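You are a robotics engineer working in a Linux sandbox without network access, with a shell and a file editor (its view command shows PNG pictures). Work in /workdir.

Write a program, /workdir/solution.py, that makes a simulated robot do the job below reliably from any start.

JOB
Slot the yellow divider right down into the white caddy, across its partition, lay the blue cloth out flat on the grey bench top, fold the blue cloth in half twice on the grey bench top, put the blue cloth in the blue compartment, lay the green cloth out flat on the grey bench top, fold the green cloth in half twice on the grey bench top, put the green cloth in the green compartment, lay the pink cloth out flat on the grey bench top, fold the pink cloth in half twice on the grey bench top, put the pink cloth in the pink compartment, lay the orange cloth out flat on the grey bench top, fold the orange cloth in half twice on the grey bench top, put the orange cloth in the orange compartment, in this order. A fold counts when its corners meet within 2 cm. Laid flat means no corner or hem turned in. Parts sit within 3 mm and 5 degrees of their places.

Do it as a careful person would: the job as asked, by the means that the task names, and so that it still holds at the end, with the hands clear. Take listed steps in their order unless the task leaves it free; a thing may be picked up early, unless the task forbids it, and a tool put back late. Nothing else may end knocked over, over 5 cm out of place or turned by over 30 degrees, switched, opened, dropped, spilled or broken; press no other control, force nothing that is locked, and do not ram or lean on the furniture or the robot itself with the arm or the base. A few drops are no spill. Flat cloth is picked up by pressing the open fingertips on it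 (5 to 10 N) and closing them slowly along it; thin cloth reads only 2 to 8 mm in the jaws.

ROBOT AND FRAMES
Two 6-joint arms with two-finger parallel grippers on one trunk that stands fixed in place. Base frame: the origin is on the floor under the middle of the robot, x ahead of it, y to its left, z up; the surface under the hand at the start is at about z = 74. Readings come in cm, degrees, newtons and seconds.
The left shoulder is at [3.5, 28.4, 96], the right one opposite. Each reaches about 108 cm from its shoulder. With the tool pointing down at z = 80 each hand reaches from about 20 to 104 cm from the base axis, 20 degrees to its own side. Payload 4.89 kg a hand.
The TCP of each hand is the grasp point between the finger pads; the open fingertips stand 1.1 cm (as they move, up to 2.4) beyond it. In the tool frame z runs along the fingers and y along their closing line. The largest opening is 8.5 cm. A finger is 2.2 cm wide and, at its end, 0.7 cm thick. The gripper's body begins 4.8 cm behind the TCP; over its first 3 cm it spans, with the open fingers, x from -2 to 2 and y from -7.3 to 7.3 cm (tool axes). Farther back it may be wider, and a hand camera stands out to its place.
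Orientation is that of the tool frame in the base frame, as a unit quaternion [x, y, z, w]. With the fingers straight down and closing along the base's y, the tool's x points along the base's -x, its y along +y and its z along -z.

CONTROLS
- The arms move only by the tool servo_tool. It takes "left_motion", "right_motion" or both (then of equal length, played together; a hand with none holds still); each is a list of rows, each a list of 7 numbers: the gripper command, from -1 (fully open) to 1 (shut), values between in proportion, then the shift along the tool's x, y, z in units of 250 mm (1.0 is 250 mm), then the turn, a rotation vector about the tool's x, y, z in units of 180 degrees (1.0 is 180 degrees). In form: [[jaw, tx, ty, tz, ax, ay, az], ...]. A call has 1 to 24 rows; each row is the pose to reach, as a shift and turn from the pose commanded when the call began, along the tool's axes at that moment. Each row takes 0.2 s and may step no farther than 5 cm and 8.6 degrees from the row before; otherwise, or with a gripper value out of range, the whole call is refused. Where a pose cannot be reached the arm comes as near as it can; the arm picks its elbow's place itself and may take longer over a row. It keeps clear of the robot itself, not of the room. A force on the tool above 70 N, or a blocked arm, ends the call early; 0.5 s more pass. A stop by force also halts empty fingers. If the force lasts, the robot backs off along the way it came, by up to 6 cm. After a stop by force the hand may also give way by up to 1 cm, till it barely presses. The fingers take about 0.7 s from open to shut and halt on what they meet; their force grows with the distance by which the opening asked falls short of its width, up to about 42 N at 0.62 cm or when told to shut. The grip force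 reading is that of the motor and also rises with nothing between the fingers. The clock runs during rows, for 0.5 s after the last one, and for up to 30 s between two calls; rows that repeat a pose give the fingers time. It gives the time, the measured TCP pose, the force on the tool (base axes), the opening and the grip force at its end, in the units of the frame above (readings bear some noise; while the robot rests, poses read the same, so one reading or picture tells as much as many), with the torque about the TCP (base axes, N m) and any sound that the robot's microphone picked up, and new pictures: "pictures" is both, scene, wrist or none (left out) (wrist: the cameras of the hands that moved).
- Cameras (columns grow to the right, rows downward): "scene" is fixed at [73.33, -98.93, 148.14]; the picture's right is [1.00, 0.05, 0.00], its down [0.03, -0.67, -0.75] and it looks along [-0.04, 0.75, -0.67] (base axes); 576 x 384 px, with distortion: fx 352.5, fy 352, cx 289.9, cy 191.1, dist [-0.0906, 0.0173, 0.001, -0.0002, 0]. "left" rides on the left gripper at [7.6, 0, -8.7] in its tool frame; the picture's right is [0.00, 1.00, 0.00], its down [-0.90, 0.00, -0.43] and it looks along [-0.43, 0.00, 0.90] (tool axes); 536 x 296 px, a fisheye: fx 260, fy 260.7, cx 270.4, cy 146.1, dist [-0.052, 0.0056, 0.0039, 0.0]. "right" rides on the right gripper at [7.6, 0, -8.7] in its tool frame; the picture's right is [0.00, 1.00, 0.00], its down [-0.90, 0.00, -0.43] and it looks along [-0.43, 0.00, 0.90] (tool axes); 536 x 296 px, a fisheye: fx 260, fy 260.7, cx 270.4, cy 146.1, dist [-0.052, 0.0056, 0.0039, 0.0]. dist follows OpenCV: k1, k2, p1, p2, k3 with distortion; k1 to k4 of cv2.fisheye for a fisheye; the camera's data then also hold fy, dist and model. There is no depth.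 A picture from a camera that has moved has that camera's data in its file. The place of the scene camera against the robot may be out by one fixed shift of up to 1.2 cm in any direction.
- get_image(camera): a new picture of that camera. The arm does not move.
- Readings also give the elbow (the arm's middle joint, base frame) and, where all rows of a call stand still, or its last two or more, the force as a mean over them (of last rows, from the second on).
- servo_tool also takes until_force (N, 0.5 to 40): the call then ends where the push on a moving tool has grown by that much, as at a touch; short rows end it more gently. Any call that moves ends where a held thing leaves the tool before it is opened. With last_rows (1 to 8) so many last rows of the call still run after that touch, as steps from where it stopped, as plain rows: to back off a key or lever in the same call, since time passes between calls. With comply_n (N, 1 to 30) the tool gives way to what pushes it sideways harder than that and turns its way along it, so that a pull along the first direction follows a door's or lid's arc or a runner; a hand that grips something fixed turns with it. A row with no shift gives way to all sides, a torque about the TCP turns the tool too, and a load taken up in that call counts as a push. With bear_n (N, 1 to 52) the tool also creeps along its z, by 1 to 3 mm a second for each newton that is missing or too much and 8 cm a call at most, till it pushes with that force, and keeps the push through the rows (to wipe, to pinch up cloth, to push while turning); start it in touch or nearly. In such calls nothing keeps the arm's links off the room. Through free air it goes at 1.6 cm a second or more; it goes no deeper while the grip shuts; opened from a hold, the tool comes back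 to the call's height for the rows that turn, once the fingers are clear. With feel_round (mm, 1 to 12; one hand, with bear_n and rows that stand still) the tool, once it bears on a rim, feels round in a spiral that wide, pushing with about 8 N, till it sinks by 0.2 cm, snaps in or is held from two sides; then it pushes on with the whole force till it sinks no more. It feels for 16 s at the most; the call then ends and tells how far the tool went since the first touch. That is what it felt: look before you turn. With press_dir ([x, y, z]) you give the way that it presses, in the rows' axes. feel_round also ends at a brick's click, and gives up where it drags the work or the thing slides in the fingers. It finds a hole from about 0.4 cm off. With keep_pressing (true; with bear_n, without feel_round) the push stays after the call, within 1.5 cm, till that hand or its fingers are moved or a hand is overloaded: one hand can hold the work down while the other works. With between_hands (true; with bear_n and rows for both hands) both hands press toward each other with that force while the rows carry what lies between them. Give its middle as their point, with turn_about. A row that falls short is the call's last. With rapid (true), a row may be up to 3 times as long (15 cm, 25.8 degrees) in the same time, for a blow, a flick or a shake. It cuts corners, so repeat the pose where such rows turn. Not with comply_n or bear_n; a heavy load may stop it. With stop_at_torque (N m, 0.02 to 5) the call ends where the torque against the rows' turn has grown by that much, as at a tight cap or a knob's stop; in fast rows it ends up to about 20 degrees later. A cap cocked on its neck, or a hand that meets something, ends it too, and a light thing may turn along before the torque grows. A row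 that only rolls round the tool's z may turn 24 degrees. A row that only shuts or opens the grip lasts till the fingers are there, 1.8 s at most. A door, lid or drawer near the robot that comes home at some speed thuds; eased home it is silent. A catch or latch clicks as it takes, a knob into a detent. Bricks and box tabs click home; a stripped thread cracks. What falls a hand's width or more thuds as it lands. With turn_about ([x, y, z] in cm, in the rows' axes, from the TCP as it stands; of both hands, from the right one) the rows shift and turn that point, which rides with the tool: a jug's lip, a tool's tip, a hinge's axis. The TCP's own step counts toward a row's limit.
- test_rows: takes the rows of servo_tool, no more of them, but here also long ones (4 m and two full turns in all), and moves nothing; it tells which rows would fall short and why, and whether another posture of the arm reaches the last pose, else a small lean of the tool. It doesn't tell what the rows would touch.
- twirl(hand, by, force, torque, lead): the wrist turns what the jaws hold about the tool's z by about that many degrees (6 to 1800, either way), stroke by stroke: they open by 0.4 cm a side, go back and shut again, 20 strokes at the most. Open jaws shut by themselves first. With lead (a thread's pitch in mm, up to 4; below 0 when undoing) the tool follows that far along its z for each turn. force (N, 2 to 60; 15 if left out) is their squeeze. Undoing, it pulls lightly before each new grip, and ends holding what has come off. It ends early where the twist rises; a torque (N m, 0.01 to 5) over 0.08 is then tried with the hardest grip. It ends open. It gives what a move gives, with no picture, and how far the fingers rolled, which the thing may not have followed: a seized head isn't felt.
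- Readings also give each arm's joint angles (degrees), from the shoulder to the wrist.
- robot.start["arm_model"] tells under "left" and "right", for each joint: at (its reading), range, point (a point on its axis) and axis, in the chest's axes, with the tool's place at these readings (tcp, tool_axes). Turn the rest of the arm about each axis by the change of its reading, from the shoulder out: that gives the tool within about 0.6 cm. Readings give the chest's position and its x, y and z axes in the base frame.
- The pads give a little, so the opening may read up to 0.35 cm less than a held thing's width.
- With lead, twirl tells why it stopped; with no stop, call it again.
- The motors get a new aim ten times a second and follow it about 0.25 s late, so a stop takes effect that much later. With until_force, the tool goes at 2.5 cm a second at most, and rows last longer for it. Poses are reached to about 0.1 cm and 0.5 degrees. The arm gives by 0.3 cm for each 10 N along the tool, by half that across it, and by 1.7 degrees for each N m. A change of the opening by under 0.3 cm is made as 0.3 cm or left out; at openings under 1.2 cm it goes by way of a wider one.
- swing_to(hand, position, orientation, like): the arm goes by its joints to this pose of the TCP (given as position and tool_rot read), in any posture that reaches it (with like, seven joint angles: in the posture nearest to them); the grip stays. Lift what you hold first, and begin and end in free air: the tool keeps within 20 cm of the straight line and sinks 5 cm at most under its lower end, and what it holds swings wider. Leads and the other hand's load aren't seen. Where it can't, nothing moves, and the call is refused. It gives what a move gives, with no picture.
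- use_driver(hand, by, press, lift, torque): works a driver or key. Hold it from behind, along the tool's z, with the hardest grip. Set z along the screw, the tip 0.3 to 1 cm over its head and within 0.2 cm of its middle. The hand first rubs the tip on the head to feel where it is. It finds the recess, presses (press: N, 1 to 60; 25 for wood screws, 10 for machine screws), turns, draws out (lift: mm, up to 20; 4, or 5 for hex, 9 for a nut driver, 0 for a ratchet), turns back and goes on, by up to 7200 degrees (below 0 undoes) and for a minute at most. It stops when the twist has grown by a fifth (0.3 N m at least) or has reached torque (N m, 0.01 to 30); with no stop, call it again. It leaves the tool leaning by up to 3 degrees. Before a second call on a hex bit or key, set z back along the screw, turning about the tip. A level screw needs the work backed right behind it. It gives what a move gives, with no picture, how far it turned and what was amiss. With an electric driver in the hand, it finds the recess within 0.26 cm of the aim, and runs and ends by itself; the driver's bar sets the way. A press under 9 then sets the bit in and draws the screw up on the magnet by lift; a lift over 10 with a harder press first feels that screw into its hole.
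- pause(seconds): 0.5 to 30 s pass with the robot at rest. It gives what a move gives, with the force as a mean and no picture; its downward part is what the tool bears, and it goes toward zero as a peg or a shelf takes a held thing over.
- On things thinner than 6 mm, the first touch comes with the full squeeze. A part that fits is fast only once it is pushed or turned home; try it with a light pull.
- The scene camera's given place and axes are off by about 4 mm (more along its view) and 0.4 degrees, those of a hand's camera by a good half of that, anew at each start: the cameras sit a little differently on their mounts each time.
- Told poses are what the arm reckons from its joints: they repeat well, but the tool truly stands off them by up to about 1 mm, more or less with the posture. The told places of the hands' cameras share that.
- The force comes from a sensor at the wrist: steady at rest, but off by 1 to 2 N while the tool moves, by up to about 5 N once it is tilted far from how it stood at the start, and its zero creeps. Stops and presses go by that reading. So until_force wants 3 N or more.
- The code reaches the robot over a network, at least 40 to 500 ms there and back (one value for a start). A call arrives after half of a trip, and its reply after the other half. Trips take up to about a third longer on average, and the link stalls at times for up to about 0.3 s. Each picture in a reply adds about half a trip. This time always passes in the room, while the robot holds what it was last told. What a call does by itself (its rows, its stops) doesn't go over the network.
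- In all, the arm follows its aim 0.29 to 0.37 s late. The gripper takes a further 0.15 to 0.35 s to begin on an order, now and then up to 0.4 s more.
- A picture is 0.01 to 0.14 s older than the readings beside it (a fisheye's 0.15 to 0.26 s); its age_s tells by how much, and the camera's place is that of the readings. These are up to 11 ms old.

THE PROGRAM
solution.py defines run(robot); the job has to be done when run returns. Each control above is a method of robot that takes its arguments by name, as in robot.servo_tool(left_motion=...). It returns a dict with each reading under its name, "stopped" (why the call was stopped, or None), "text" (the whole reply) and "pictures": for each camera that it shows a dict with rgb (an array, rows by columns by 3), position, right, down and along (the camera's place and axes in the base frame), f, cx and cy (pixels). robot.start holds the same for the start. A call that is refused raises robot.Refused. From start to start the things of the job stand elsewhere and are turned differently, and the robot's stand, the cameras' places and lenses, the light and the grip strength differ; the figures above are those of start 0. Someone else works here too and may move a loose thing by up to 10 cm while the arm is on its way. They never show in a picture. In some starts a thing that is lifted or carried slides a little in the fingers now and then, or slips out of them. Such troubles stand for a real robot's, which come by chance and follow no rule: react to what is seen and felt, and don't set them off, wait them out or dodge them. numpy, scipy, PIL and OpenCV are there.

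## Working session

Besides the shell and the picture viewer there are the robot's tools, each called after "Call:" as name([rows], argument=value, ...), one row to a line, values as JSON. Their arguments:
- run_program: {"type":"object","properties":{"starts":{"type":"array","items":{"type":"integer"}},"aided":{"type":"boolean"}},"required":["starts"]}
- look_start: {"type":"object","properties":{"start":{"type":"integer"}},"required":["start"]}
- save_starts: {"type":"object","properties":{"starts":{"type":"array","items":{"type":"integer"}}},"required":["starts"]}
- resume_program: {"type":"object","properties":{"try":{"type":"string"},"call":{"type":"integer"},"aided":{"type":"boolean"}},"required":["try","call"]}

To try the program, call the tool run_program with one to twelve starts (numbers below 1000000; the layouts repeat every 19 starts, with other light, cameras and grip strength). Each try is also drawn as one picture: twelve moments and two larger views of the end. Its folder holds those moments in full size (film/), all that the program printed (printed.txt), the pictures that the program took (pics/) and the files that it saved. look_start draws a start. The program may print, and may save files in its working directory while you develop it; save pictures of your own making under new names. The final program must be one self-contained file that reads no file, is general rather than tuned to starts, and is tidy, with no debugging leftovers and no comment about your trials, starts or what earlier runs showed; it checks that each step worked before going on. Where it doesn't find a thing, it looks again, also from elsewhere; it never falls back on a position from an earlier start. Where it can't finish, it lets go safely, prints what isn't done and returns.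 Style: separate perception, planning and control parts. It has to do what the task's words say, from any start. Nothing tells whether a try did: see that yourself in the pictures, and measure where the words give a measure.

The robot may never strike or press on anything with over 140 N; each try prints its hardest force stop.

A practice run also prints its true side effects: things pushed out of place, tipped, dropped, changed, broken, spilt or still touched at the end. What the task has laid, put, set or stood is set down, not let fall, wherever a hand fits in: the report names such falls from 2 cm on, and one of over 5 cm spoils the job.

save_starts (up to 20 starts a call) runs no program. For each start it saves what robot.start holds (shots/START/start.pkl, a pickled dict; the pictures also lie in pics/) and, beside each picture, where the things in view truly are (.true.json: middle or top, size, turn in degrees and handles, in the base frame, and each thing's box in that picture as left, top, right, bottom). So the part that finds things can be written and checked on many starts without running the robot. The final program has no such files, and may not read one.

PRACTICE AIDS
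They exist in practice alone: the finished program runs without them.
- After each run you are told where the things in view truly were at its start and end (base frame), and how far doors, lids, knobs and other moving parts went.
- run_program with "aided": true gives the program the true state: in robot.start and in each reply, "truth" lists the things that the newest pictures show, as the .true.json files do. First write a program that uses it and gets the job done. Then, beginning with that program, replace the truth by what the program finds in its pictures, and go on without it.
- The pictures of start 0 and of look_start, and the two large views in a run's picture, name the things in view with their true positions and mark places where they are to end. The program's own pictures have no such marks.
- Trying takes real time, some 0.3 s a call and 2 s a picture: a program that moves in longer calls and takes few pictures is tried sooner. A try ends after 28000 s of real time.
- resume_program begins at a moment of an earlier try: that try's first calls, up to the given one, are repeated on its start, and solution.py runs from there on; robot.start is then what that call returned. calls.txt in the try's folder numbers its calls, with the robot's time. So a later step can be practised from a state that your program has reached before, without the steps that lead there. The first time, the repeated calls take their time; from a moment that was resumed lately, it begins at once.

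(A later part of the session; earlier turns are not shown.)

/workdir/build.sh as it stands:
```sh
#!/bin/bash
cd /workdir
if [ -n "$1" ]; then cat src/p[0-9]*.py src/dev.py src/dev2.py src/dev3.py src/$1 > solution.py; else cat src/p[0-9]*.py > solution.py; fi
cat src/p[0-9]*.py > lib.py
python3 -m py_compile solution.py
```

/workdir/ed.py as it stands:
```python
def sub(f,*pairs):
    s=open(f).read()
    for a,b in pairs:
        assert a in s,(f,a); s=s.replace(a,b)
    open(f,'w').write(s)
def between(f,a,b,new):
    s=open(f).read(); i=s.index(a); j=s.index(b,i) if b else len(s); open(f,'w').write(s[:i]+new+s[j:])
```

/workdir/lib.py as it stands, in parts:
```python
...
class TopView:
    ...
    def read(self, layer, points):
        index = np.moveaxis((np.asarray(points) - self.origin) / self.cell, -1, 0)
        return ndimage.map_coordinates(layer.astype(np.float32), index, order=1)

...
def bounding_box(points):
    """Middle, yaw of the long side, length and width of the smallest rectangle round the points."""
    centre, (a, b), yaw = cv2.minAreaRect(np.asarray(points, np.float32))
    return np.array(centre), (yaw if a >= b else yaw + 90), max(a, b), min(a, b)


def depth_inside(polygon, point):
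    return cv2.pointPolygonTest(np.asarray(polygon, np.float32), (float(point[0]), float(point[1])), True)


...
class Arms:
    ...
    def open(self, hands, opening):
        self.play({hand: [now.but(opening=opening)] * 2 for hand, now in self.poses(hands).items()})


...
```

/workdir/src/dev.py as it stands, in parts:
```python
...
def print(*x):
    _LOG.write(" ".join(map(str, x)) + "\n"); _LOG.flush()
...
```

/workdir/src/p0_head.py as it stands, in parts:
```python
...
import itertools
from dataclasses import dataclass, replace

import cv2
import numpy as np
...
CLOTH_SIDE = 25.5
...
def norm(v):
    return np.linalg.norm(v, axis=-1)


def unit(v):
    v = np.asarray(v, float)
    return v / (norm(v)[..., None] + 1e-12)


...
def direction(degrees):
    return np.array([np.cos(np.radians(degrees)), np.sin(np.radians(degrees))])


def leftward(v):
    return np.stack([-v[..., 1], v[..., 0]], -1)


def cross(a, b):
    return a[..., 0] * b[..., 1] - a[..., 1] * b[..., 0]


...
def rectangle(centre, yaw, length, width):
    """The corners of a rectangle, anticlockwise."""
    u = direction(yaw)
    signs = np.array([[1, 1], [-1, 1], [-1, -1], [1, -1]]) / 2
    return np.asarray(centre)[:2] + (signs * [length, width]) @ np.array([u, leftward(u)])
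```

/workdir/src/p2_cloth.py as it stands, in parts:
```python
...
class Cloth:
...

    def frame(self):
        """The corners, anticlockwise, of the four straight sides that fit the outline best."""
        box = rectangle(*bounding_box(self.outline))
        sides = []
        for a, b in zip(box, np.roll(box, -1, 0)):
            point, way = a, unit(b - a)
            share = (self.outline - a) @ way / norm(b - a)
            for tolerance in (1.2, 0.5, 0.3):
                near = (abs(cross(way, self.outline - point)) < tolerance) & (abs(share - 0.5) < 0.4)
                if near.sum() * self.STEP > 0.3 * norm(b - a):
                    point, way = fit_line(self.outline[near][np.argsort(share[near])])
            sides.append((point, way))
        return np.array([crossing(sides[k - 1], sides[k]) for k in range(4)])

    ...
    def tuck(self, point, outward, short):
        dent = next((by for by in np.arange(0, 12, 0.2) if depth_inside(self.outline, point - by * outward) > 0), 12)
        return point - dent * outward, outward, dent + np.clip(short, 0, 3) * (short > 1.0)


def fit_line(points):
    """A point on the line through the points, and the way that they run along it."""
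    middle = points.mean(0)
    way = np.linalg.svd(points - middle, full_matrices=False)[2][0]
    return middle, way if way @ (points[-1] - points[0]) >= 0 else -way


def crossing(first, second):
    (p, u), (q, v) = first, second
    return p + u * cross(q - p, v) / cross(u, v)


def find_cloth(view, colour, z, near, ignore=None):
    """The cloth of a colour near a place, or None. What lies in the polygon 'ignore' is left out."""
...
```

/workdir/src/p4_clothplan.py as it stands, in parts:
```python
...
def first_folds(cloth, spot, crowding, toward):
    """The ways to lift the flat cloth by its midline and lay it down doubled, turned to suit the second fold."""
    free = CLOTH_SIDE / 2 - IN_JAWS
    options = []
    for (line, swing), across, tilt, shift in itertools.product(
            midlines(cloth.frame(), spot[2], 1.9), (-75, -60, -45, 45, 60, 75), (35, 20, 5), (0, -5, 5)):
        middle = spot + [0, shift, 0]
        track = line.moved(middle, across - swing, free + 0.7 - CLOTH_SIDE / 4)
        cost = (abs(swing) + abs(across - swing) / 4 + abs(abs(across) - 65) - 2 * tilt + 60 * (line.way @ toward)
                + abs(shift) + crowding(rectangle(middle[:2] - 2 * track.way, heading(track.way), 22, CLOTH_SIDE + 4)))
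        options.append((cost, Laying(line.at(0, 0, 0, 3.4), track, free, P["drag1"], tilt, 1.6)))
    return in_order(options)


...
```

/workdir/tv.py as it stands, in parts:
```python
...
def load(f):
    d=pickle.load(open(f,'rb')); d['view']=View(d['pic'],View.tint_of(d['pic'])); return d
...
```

View /workdir/v/a.png

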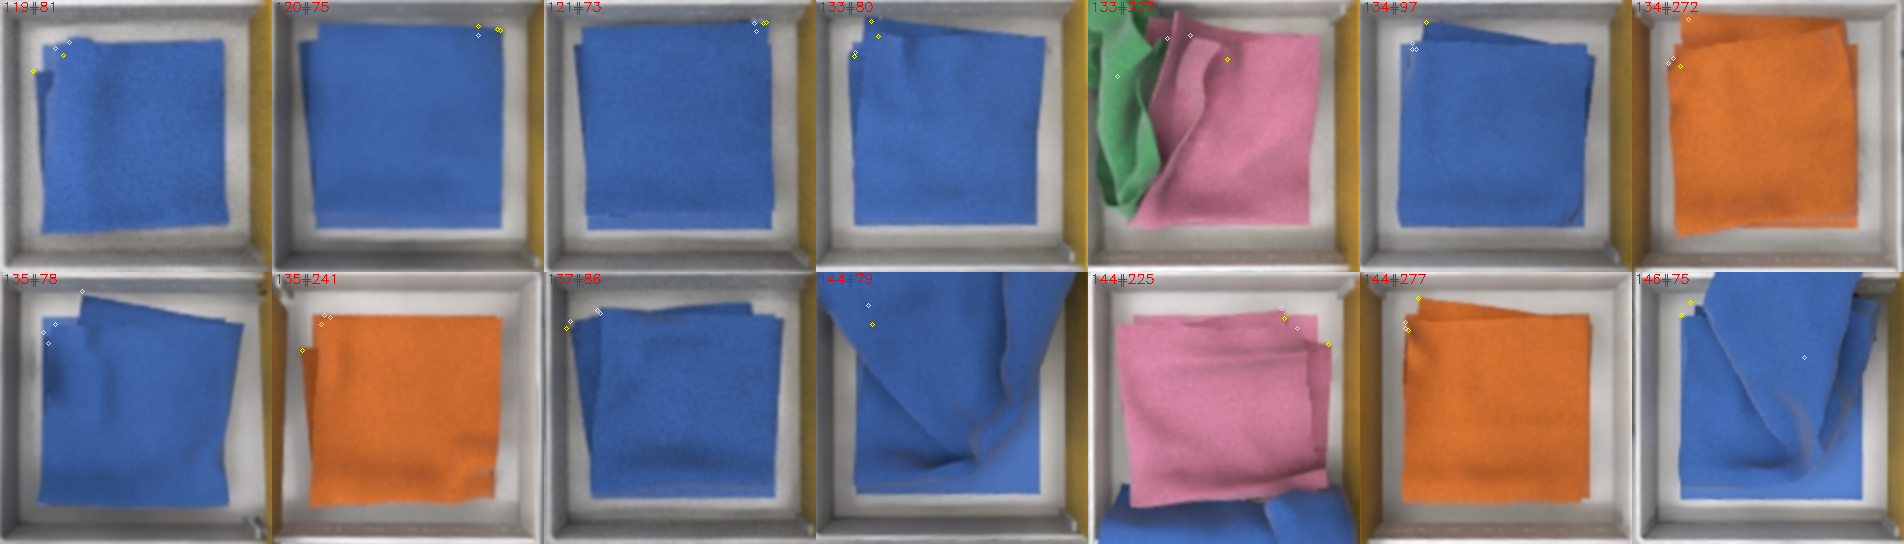

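```bash
cd /workdir && python3 - <<'E'
from ed import *
f='src/p2_cloth.py'
between(f,'    def frame(self):','def fit_line','''    @cached_property
    def frame(self):
        """The corners, anticlockwise, of the four straight sides that fit the outline best."""
        box = rectangle(*bounding_box(self.outline))
        sides = []
        for a, b in zip(box, np.roll(box, -1, 0)):
            point, way = a, unit(b - a)
            share = (self.outline - a) @ way / norm(b - a)
            for tolerance in (1.2, 0.5, 0.3):
                near = (abs(cross(way, self.outline - point)) < tolerance) & (abs(share - 0.5) < 0.4)
                if near.sum() * self.STEP > 0.3 * norm(b - a):
                    point, way = fit_line(self.outline[near][np.argsort(share[near])])
            sides.append((point, way))
        return np.array([crossing(sides[k - 1], sides[k]) for k in range(4)])

    @property
    def sides(self):
        return norm(np.roll(self.frame, -1, 0) - self.frame)

    def dent(self):
        """How far the outline strays from its frame."""
        points = np.linspace(self.frame, np.roll(self.frame, -1, 0), 12, endpoint=False).reshape(-1, 2)
        return max(abs(depth_inside(self.outline, point)) for point in points)

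    def unevenness(self):
        """By how much the outline falls short of that of a flat cloth; zero or less if nothing is turned in."""
        diagonals = np.ptp(self.outline @ unit(self.frame[:2] - self.frame[2:]).T, axis=0)
        return max(CLOTH_SIDE - 1.0 - self.sides.min(), self.dent() - 1.0, np.sqrt(2) * CLOTH_SIDE - 1.9 - diagonals.min())

    def tucks(self):
        """For each side, its way outward and where its corners or its middle may be turned in: (place, depth)."""
        for k in range(4):
            a, b, c, d = np.roll(self.frame, -k, 0)
            outward = -leftward(unit(b - a))
            short = np.clip(CLOTH_SIDE - 0.3 - norm(np.array([d - a, c - b])), 0, 4)
            tucks = []
            for aim in np.linspace(a + short[0] * outward, b + short[1] * outward, 3):
                inward = unit(self.middle - aim)
                depth = next((by for by in np.arange(0, 12, 0.1) if depth_inside(self.outline, aim + by * inward) > 0), 12)
                tucks.append((aim + depth * inward, depth))
            yield outward, [tuck for tuck in tucks if tuck[1] > 0.75]

    def stagger(self, toward):
        """How far apart the layers of a folded cloth end at the corner that lies toward a direction."""
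        before, corner, after = np.roll(self.frame, 1 - np.argmax(self.frame @ toward), 0)[:3]
        near = self.outline[norm(self.outline - corner) < 9]
        ways = unit(corner - before), unit(corner - after)
        tips = [near[np.argmax(near @ (outward + 0.25 * along))] for outward, along in (ways, ways[::-1])]
        return float(norm(tips[0] - tips[1]))


''')
sub('src/p0_head.py',('from dataclasses import dataclass, replace\n','from dataclasses import dataclass, replace\nfrom functools import cached_property\n'))
for g in ('src/p4_clothplan.py','src/dev2.py'): 
    s=open(g).read().replace('.frame()','.frame'); open(g,'w').write(s)
E
./build.sh; cat > t11.py <<'E'
import sys
from tv import *
R=[]
for run in sys.argv[2:]:
  for d in sorted(glob.glob(f'runs/{run}_*')):
    for l in open(d+'/log.txt'):
        if l.startswith('SEE') and l.split()[3] in sys.argv[1].split(','):
            _,n,cl,th=l.split()[:4]; th=float(th); x=load(f'{d}/v{int(n):04d}.pkl'); t=x['truth'][cl+' cloth']; q=np.array(t['own_corners'])
            c=find_cloth(x['view'],cl,74+{.4:.3,.7:.4,1:.7,.15:.15}[th],t['centre']); D=norm(q[:,None]-q)
            if th==.15:
                if c.opened>.9: R.append((th,round(36.2-min(D[0,2],D[1,3]),1),f"{d[-3:]}#{n} u{c.unevenness():.1f} z{q[:,2].max()-74:.1f}"))
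            elif th==.4:
                j=np.argsort(D[0])[1]; o=[k for k in range(1,4) if k!=j]
                for a,b in((0,j),o): R.append((th,round(D[a,b],1),f"{d[-3:]} s{c.stagger(q[a,:2]-c.middle):.1f} {c.sides.max():.1f}"))
            else: R.append((th,round(D.max(),1),f"{d[-3:]} s{c.stagger(q[:,:2].mean(0)-c.middle):.1f} {c.sides.min():.1f}-{c.sides.max():.1f} d{c.dent():.1f} a{c.area:.0f}"))
for th in sorted({r[0] for r in R}): print(th,' | '.join(f"{r[1]}: {r[2]}" for r in sorted(R) if r[0]==th))
E
python3 t11.py 0.15,0.4,0.7,1.0 014 015 018 019 020
```

```text
0.15 0.7: 119#51 u-0.2 z0.5 | 0.8: 120#45 u-0.2 z0.4 | 0.8: 133#43 u-0.4 z1.2 | 0.8: 135#203 u-0.3 z1.0 | 0.9: 134#62 u-0.1 z0.5 | 0.9: 137#51 u-0.4 z0.6 | 1.0: 135#189 u-0.0 z0.3 | 1.1: 144#189 u-0.2 z0.6 | 1.2: 121#44 u-0.3 z0.9 | 1.2: 144#43 u0.1 z1.1 | 1.2: 144#47 u-0.3 z1.1 | 1.2: 146#43 u-0.1 z0.7 | 1.3: 133#172 u-0.2 z1.5 | 1.3: 135#43 u-0.0 z0.4 | 2.1: 134#239 u0.1 z1.2 | 2.2: 137#252 u0.2 z3.4 | 2.4: 144#240 u-0.1 z2.9 | 2.5: 134#226 u0.0 z1.6 | 2.5: 144#176 u1.2 z0.9 | 2.6: 135#135 u1.0 z0.9 | 2.6: 146#195 u0.5 z0.9 | 2.8: 137#202 u0.7 z2.2 | 2.9: 146#133 u0.6 z0.3 | 3.0: 146#199 u1.2 z0.9 | 3.1: 133#127 u1.0 z1.3 | 3.1: 133#266 u0.5 z0.6 | 3.9: 133#253 u1.6 z3.4 | 5.4: 137#258 u1.6 z3.4 | 6.7: 133#114 u2.9 z2.2 | 7.4: 123#61 u2.6 z1.6
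0.4 0.3: 120 s0.6 25.9 | 0.4: 121 s0.6 25.7 | 0.4: 134 s0.4 25.6 | 0.4: 134 s0.6 25.7 | 0.4: 134 s0.6 25.7 | 0.4: 134 s0.6 25.7 | 0.4: 134 s0.6 25.7 | 0.5: 133 s0.8 25.6 | 0.7: 121 s0.4 25.7 | 0.7: 135 s0.7 25.6 | 0.7: 144 s0.3 25.7 | 0.7: 146 s0.5 25.4 | 0.8: 137 s0.4 25.5 | 0.9: 133 s0.3 25.6 | 0.9: 133 s0.6 25.8 | 1.0: 134 s0.5 25.7 | 1.0: 134 s0.7 25.7 | 1.0: 134 s0.8 25.7 | 1.0: 134 s1.1 25.7 | 1.0: 135 s1.0 25.6 | 1.0: 137 s0.6 25.5 | 1.0: 144 s0.4 26.3 | 1.1: 135 s0.5 26.6 | 1.1: 146 s0.6 25.4 | 1.3: 144 s0.3 26.4 | 1.6: 133 s0.6 25.8 | 2.1: 135 s2.5 26.6 | 2.2: 144 s2.0 26.4 | 2.3: 119 s1.7 25.6 | 2.5: 134 s2.2 25.6 | 2.8: 119 s0.4 25.6 | 3.5: 144 s3.9 26.3 | 3.7: 144 s0.8 25.7 | 4.7: 120 s1.0 25.9
0.7 1.4: 121 s0.2 12.6-13.1 d0.3 a167 | 1.4: 133 s0.6 12.5-13.0 d0.4 a161 | 1.6: 146 s0.4 12.5-12.8 d0.2 a160 | 1.8: 137 s1.9 12.5-12.9 d0.8 a161 | 1.9: 120 s0.6 13.0-13.3 d0.6 a173 | 2.2: 134 s2.9 12.8-13.1 d0.9 a164 | 2.5: 134 s3.1 12.6-13.6 d1.1 a166 | 2.5: 144 s1.9 12.6-13.1 d0.3 a162 | 2.7: 134 s0.6 13.2-13.5 d1.1 a174 | 2.7: 134 s1.3 12.9-13.5 d0.9 a171 | 3.0: 134 s1.2 12.5-13.6 d0.7 a165 | 3.1: 135 s0.4 12.5-13.3 d0.6 a166 | 3.1: 144 s2.4 12.6-13.6 d1.3 a167 | 3.9: 119 s4.0 12.1-13.8 d1.3 a163 | 4.0: 134 s4.2 12.5-15.1 d1.8 a174 | 4.4: 133 s2.0 12.6-14.9 d0.7 a180 | 4.4: 144 s4.0 12.6-15.2 d2.2 a178 | 4.9: 135 s5.1 12.0-15.8 d3.2 a172 | 5.4: 134 s4.6 12.5-15.2 d1.4 a176
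1.0 1.4: 121 s0.2 12.8-14.5 d0.6 a187 | 1.5: 120 s0.6 12.9-14.3 d1.5 a189 | 2.2: 134 s2.6 12.3-14.6 d1.6 a171 | 2.5: 144 s1.9 12.7-14.4 d1.0 a174 | 2.8: 133 s2.9 12.3-14.6 d1.3 a176 | 2.8: 137 s2.5 12.4-14.8 d1.2 a177 | 3.0: 135 s2.7 12.5-14.2 d1.1 a172 | 3.2: 119 s3.6 12.5-13.5 d0.8 a165 | 4.0: 134 s0.4 12.6-15.4 d1.1 a188 | 4.2: 144 s2.6 12.3-15.4 d1.2 a180 | 4.3: 135 s3.5 12.2-15.0 d2.1 a177 | 8.9: 133 s2.1 11.3-14.7 d0.9 a153 | 11.2: 146 s10.9 12.3-21.2 d5.0 a224 | 14.6: 144 s1.2 16.7-20.2 d5.4 a250
```

```bash
cd /workdir && ls && wc -l src/* && cat build.sh && cat src/p0_head.py src/p1_percep.py
```

```text
__pycache__
build.sh
col.py
ed.py
film.py
lib.py
mock.py
mont.py
peek.py
pics
runs
sheet.py
shots
solution.py
src
start0
t1.py
t10.py
t11.py
t2.py
t3.py
t4.py
t5.py
t6.py
t7.py
t8.py
t9.py
tv.py
v
z.py
    84 src/base0.py
    35 src/dev.py
    35 src/dev2.py
     8 src/dev3.py
   119 src/e.py
    20 src/e1.py
    14 src/e10.py
    13 src/e11.py
    12 src/e12.py
    24 src/e13.py
    30 src/e2.py
    25 src/e3.py
    33 src/e4.py
    39 src/e5.py
    77 src/e6.py
    27 src/e7.py
    36 src/e8.py
    37 src/e9.py
    82 src/ex.py
    25 src/geo.py
    84 src/p0_head.py
   281 src/p1_percep.py
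   181 src/p2_cloth.py
   170 src/p3_plan.py
   257 src/p4_clothplan.py
   124 src/p5_control.py
   108 src/p6_hands.py
   170 src/p7_job.py
  2150 total
#!/bin/bash
cd /workdir
if [ -n "$1" ]; then cat src/p[0-9]*.py src/dev.py src/dev2.py src/dev3.py src/$1 > solution.py; else cat src/p[0-9]*.py > solution.py; fi
cat src/p[0-9]*.py > lib.py
python3 -m py_compile solution.py
"""Slots the divider into the caddy, then lays out, folds and puts away four cloths.

Parts: geometry, perception, planning, control and the job itself. Units: cm, degrees, newtons.
"""
import itertools
from dataclasses import dataclass, replace
from functools import cached_property

import cv2
import numpy as np
from scipy import ndimage
from scipy.optimize import least_squares
from scipy.spatial.transform import Rotation

HANDS = ("left", "right")
SIDE = {"left": 1.0, "right": -1.0}
OTHER = {"left": "right", "right": "left"}
CLOTHS = ("blue", "green", "pink", "orange")

NOMINAL_BENCH_Z = 74.0
FULL_OPENING = 8.5
FINGERTIP = 2.4  # how far the shut fingertips stand beyond the TCP

# The caddy in its own frame, whose x runs along the divider's slot.
CADDY_SIDE, CADDY_HEIGHT, CADDY_FLOOR = 34.0, 4.0, 0.45
LABEL_SIDE = 13.0
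LABELS = {"blue": (-8.4, 8.4), "green": (-8.4, -8.4), "pink": (8.4, 8.4), "orange": (8.4, -8.4)}
DIVIDER_SIZE = np.array([33.0, 0.4, 5.2])
CLOTH_SIDE = 25.5


class Trouble(Exception):
    """A step did not go as planned."""


# ======================================================================================
# Geometry
# ======================================================================================

def turn(axis, degrees):
    return Rotation.from_euler(axis, degrees, degrees=True).as_matrix()


def norm(v):
    return np.linalg.norm(v, axis=-1)


def unit(v):
    v = np.asarray(v, float)
    return v / (norm(v)[..., None] + 1e-12)


def heading(v):
    return float(np.degrees(np.arctan2(v[1], v[0])))


def direction(degrees):
    return np.array([np.cos(np.radians(degrees)), np.sin(np.radians(degrees))])


def leftward(v):
    return np.stack([-v[..., 1], v[..., 0]], -1)


def cross(a, b):
    return a[..., 0] * b[..., 1] - a[..., 1] * b[..., 0]


def wrap(angle, period=360.0, about=0.0):
    return (angle - about + period / 2) % period - period / 2 + about


def at_height(xy, z):
    xy = np.asarray(xy, float)[..., :2]
    return np.concatenate([xy, np.full(xy.shape[:-1] + (1,), z)], -1)


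def rectangle(centre, yaw, length, width):
    """The corners of a rectangle, anticlockwise."""
    u = direction(yaw)
    signs = np.array([[1, 1], [-1, 1], [-1, -1], [1, -1]]) / 2
    return np.asarray(centre)[:2] + (signs * [length, width]) @ np.array([u, leftward(u)])


# ======================================================================================
# Perception
# ======================================================================================

# Hue, hue tolerance, least saturation and least brightness of each colour, with the bench balanced to white.
COLOURS = {"blue": (222, 17, 0.3, 0.42), "green": (135, 35, 0.17, 0.17), "pink": (336, 22, 0.17, 0.25),
           "orange": (17, 13, 0.33, 0.3), "yellow": (43, 11, 0.38, 0.17)}


class View:
    """One picture together with the model of its camera."""

    def __init__(self, picture, tint, mount_error=None):
        self.data = picture
        self.place(np.zeros(6) if mount_error is None else mount_error)
        rgb = picture["rgb"].astype(np.float32) / np.float32(tint)
        hsv = cv2.cvtColor(cv2.GaussianBlur(rgb, (0, 0), 1.0), cv2.COLOR_RGB2HSV)
        grey = hsv[..., 2][hsv[..., 1] < 0.12]
        self.rgb = rgb / np.float32(max(np.percentile(grey, 90), 40.0) if grey.size else 180.0)

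    @staticmethod
    def tint_of(picture):
        """The camera's colour cast, taken from the bright colourless surfaces."""
        rgb = cv2.GaussianBlur(picture["rgb"].astype(np.float32), (0, 0), 1.5).reshape(-1, 3)
        pale = rgb[(np.ptp(rgb, axis=1) < 0.28 * rgb.max(1)) & (rgb.max(1) < 250)]
        bright = pale[pale.sum(1) >= np.percentile(pale.sum(1), 80)]
        return np.median(bright / bright.mean(1, keepdims=True), axis=0)

    def place(self, mount_error):
        """Sets the camera's pose: the told one, shifted and turned in the camera's own axes."""
        axes = np.array([self.data[key] for key in ("right", "down", "along")], float)
        self.position = np.asarray(self.data["position"], float) + mount_error[:3] @ axes
        self.axes = Rotation.from_rotvec(mount_error[3:], degrees=True).as_matrix() @ axes

    def project(self, points):
        d = self.data
        k = d["dist"]
        q = (np.asarray(points, float) - self.position) @ self.axes.T
        radius = np.hypot(q[..., 0], q[..., 1]) + 1e-9
        angle = np.arctan2(radius, q[..., 2])
        if d["model"] == "fisheye":
            bent = angle * np.polyval([k[3], k[2], k[1], k[0], 1], angle ** 2)
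        else:
            plain = np.tan(np.minimum(angle, 1.2))
            bent = plain * np.polyval([k[4], k[1], k[0], 1], plain ** 2)
        return q[..., :2] * (bent / radius)[..., None] * [d["f"], d["fy"]] + [d["cx"], d["cy"]]

    def sees(self, pixels, margin=2):
        rows, columns = self.rgb.shape[:2]
        inside = np.all((pixels >= margin) & (pixels <= [columns - 1 - margin, rows - 1 - margin]), -1)
        if self.data["model"] == "fisheye":
            inside &= norm(pixels - [self.data["cx"], self.data["cy"]]) < columns / 2 - 8
        return inside

    def behind_fingers(self, pixels):
        """Which pixels of a hand's camera the wide open fingers cover."""
        u, v = np.moveaxis((pixels - [self.data["cx"], self.data["cy"]]) / self.data["f"], -1, 0)
        covered = (v > 0.5) | (v > 0.13) & (abs(u) > 0.28) & (abs(u) < 0.25 + 1.8 * v)
        return covered & (self.data["model"] == "fisheye")

    def sample(self, pixels):
        pixels = pixels.astype(np.float32)
        return cv2.remap(self.rgb, pixels[..., 0], pixels[..., 1], cv2.INTER_LINEAR)

    def share_of(self, colour, points):
        """How many of the points that are in view show a colour."""
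        pixels = self.project(points)
        pixels = pixels[self.sees(pixels)]
        return has_colour(cv2.cvtColor(self.sample(pixels[None]), cv2.COLOR_RGB2HSV), colour).mean() if len(pixels) else 0


def has_colour(hsv, colour):
    hue, tolerance, saturation, brightness = COLOURS[colour]
    return (abs(wrap(hsv[..., 0] - hue)) < tolerance) & (hsv[..., 1] > saturation) & (hsv[..., 2] > brightness)


class TopView:
    """A picture redrawn on a level plane; the first index runs along x, the second along y."""

    def __init__(self, view, z, centre, half, cell):
        self.cell = cell
        self.origin = np.asarray(centre, float)[:2] - half
        steps = np.arange(int(round(2 * half / cell)) + 1) * cell
        self.xy = self.origin + np.stack(np.meshgrid(steps, steps, indexing="ij"), -1)
        pixels = view.project(at_height(self.xy, z))
        self.seen = view.sees(pixels) & ~view.behind_fingers(pixels)
        self.rgb = cv2.GaussianBlur(view.sample(pixels), (0, 0), 0.8) * view.sees(pixels)[..., None]
        self.hsv = cv2.cvtColor(self.rgb, cv2.COLOR_RGB2HSV)

    def mask(self, colour):
        return has_colour(self.hsv, colour)

    def read(self, layer, points):
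        index = np.moveaxis((np.asarray(points) - self.origin) / self.cell, -1, 0)
        return ndimage.map_coordinates(layer.astype(np.float32), index, order=1)

    def filled(self, polygon):
        points = np.round((polygon - self.origin) / self.cell).astype(np.int32)[:, ::-1]
        return cv2.fillPoly(np.zeros(self.seen.shape, np.uint8), [points.copy()], 1) > 0

    def outlines(self, mask, least_area):
        """The outlines of a mask's patches in the base frame: anticlockwise, the largest first."""
        contours, _ = cv2.findContours(mask.astype(np.uint8), cv2.RETR_EXTERNAL, cv2.CHAIN_APPROX_NONE)
        found = [self.origin + c[:, 0, ::-1] * self.cell for c in contours
                 if cv2.contourArea(c) * self.cell ** 2 >= least_area]
        return sorted((p if area(p) > 0 else p[::-1] for p in found), key=area, reverse=True)


def area(polygon):
    return float(cross(polygon, np.roll(polygon, -1, 0)).sum() / 2)


def centroid(polygon):
    following = np.roll(polygon, -1, 0)
    return ((polygon + following) * cross(polygon, following)[:, None]).sum(0) / (6 * area(polygon))


def bounding_box(points):
    """Middle, yaw of the long side, length and width of the smallest rectangle round the points."""
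    centre, (a, b), yaw = cv2.minAreaRect(np.asarray(points, np.float32))
    return np.array(centre), (yaw if a >= b else yaw + 90), max(a, b), min(a, b)


def depth_inside(polygon, point):
    return cv2.pointPolygonTest(np.asarray(polygon, np.float32), (float(point[0]), float(point[1])), True)


# ---- the caddy and the divider ---------------------------------------------------------

@dataclass
class Placed:
    """Where a rigid thing is: its reference point, its turn about the vertical and how far its x axis dips."""
    position: np.ndarray
    yaw: float
    dip: float = 0.0

    def to_base(self, points):
        return self.position + np.asarray(points, float) @ turn("ZY", [self.yaw, self.dip]).T

    def to_own(self, points):
        return (np.asarray(points, float) - self.position) @ turn("ZY", [self.yaw, self.dip])


def spot_caddy(view, bench_z):
    """Finds the caddy roughly from the pattern of its labels; the position is that of its floor."""
    top = TopView(view, bench_z + CADDY_FLOOR, (65, 0), 90, 0.4)
    patches = []
    for colour in LABELS:
        for outline in top.outlines(top.mask(colour), 70):
            middle, _, length, width = bounding_box(outline)
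            if 10 < length < 15 and width > 8:
                patches.append((colour, middle))
    for count in (4, 3):
        for chosen in itertools.combinations(patches, count):
            if len({colour for colour, _ in chosen}) < count:
                continue
            model = np.array([LABELS[colour] for colour, _ in chosen])
            seen = np.array([middle for _, middle in chosen])
            a, b = model - model.mean(0), seen - seen.mean(0)
            yaw = heading([(a * b).sum(), cross(a, b).sum()])
            offsets = seen - model @ turn("z", yaw)[:2, :2].T
            if norm(offsets - offsets.mean(0)).max() < 2.0:
                return Placed(at_height(offsets.mean(0), bench_z + CADDY_FLOOR), yaw)
    return None


def find_edges(view, points, outward, colour, reach, by_colour):
    """Looks across the expected rim of a coloured thing for the place where it borders on grey.

    Gives which of the points have such an edge, the edges' pixels and their normals in the picture.
    """
    pixels = view.project(points)
    steps = np.arange(-reach - 4, reach + 4.01, 0.25)
    along = np.array([-1.0, 0.0, 1.0])[:, None, None, None] * leftward(outward)[:, None]
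    grid = pixels[:, None] + steps[:, None] * outward[:, None] + along
    rgb = np.mean([view.sample(g) for g in grid], axis=0)
    hsv = cv2.cvtColor(rgb, cv2.COLOR_RGB2HSV)
    coloured = has_colour(hsv, colour)
    grey = (hsv[..., 1] < 0.2) & (hsv[..., 2] > 0.35)
    signal = rgb[..., 1] - rgb[..., 2] if by_colour else -rgb[..., 1]
    found, edges = [], []
    for i in np.flatnonzero(view.sees(grid[1]).all(1)):
        ends = 16 + np.flatnonzero(coloured[i, 16:-17] & ~coloured[i, 17:-16])
        if len(ends) == 0:
            continue
        k = ends[-1]
        if coloured[i, k - 15:k - 3].all() and grey[i, k + 10:k + 16].all():
            inner, outer = signal[i, k - 15:k - 9].mean(), signal[i, k + 10:k + 16].mean()
            if inner - outer > 0.08:
                covered = (signal[i, k - 9:k + 10] - outer) / (inner - outer)
                found.append(i)
                edges.append(pixels[i] + (steps[k - 9] + 0.25 * (covered.sum() - 0.5)) * outward[i])
    return np.array(found, int), np.reshape(edges, (-1, 2)), outward[found]


def rim_edges(view, placed, rim, colour, reach, by_colour=False):
    """Edge measurements along a closed rim that is given by its corners in a thing's own frame."""
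    points, tangents = [], []
    for a, b in zip(rim, np.roll(rim, -1, 0)):
        for t in np.arange(0.7, norm(b - a) - 0.6, 0.5):
            points.append(a + t * unit(b - a))
            tangents.append(unit(b - a))
    points = np.array(points)
    pixels = view.project(placed.to_base(points))
    outward = leftward(unit(view.project(placed.to_base(points + 0.1 * np.array(tangents))) - pixels))
    outward *= -np.sign(area(view.project(placed.to_base(rim))))
    found, edges, normals = find_edges(view, placed.to_base(points), outward, colour, reach, by_colour)
    return view, points[found], edges, normals


def fit_edges(measure, placed, leeway, reaches, least, calibrated=()):
    """Fits a thing's pose to edges that are measured ever closer to where they are expected.

    'leeway' tells how far each of the pose's numbers may be out. The error of the camera's mount is fitted too
    for the views in 'calibrated'. Gives the pose and that error.
    """
    first = np.r_[placed.position, placed.yaw, placed.dip, 0.0, np.zeros(6 if calibrated else 0)]
    leeway = np.r_[leeway, 1.0, [0.3] * (len(first) - 6)]

    def misfit(x):
        for view in calibrated:
            view.place(x[6:])
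        pixels = np.concatenate([((view.project(Placed(x[:3], *x[3:5]).to_base(points)) - edges) * normals).sum(1)
                                 for view, points, edges, normals in measurements]) + x[5]
        return np.r_[np.arcsinh(2 * pixels) / 2, 0.3 * (x - first) / leeway]

    best = first
    for reach in reaches:
        measurements = measure(Placed(best[:3], *best[3:5]), reach)
        if sum(len(measurement[1]) for measurement in measurements) < least:
            raise Trouble("a thing is not where it was expected")
        best = least_squares(misfit, best).x
    if np.percentile(abs(misfit(best)), 85) > 0.9:
        raise Trouble("the pictures of a thing disagree")
    return Placed(best[:3], *best[3:5]), best[6:]


def measure_caddy(views, caddy, calibrate=False, height_leeway=0.001):
    """Fits the labels' edges. Gives the caddy's pose and, if asked, the camera's error on its mount."""
    def measure(placed, reach):
        return [rim_edges(view, placed, at_height(rectangle(middle, 0, LABEL_SIDE, LABEL_SIDE), 0), colour, reach)
                for view in views for colour, middle in LABELS.items()]

    return fit_edges(measure, caddy, [50, 50, height_leeway, 50, 0.001], (14, 5, 2), 40 * len(views),
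                     views if calibrate else ())


BOX_CORNERS = np.array(list(itertools.product((-0.5, 0.5), repeat=3)))


def spot_divider(view, top_z):
    """Finds the upright divider roughly; the position is that of its middle."""
    top = TopView(view, top_z, view.position, 70, 0.15)
    yellow = cv2.morphologyEx(top.mask("yellow").astype(np.uint8), cv2.MORPH_OPEN, np.ones((3, 3), np.uint8))
    for outline in top.outlines(yellow, 8):
        middle, yaw, length, width = bounding_box(outline)
        away = leftward(direction(yaw))
        away *= np.sign(away @ (middle - view.position[:2]))
        crest = outline[(outline - middle) @ away > width / 2 - 0.8]
        span = (crest - middle) @ direction(yaw)
        if abs(np.ptp(span) - DIVIDER_SIZE[0]) < 2.5:
            middle = middle + away * (width - DIVIDER_SIZE[1]) / 2 + direction(yaw) * (span.max() + span.min()) / 2
            return Placed(at_height(middle, top_z - DIVIDER_SIZE[2] / 2), yaw)
    return None


def measure_divider(views, divider, leeway=(5, 5, 1, 10, 0.001), reaches=(8, 3)):
    """Fits the divider's silhouette."""
    corners = BOX_CORNERS * DIVIDER_SIZE

    def measure(placed, reach):
        measurements = []
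        for view in views:
            rays = (placed.to_base(corners) - view.position) @ view.axes.T
            hull = cv2.convexHull(np.float32(rays[:, :2] / rays[:, 2:]), returnPoints=False)[:, 0]
            measurements.append(rim_edges(view, placed, corners[hull], "yellow", reach, by_colour=True))
        return measurements

    return fit_edges(measure, divider, leeway, reaches, 30)[0]
```

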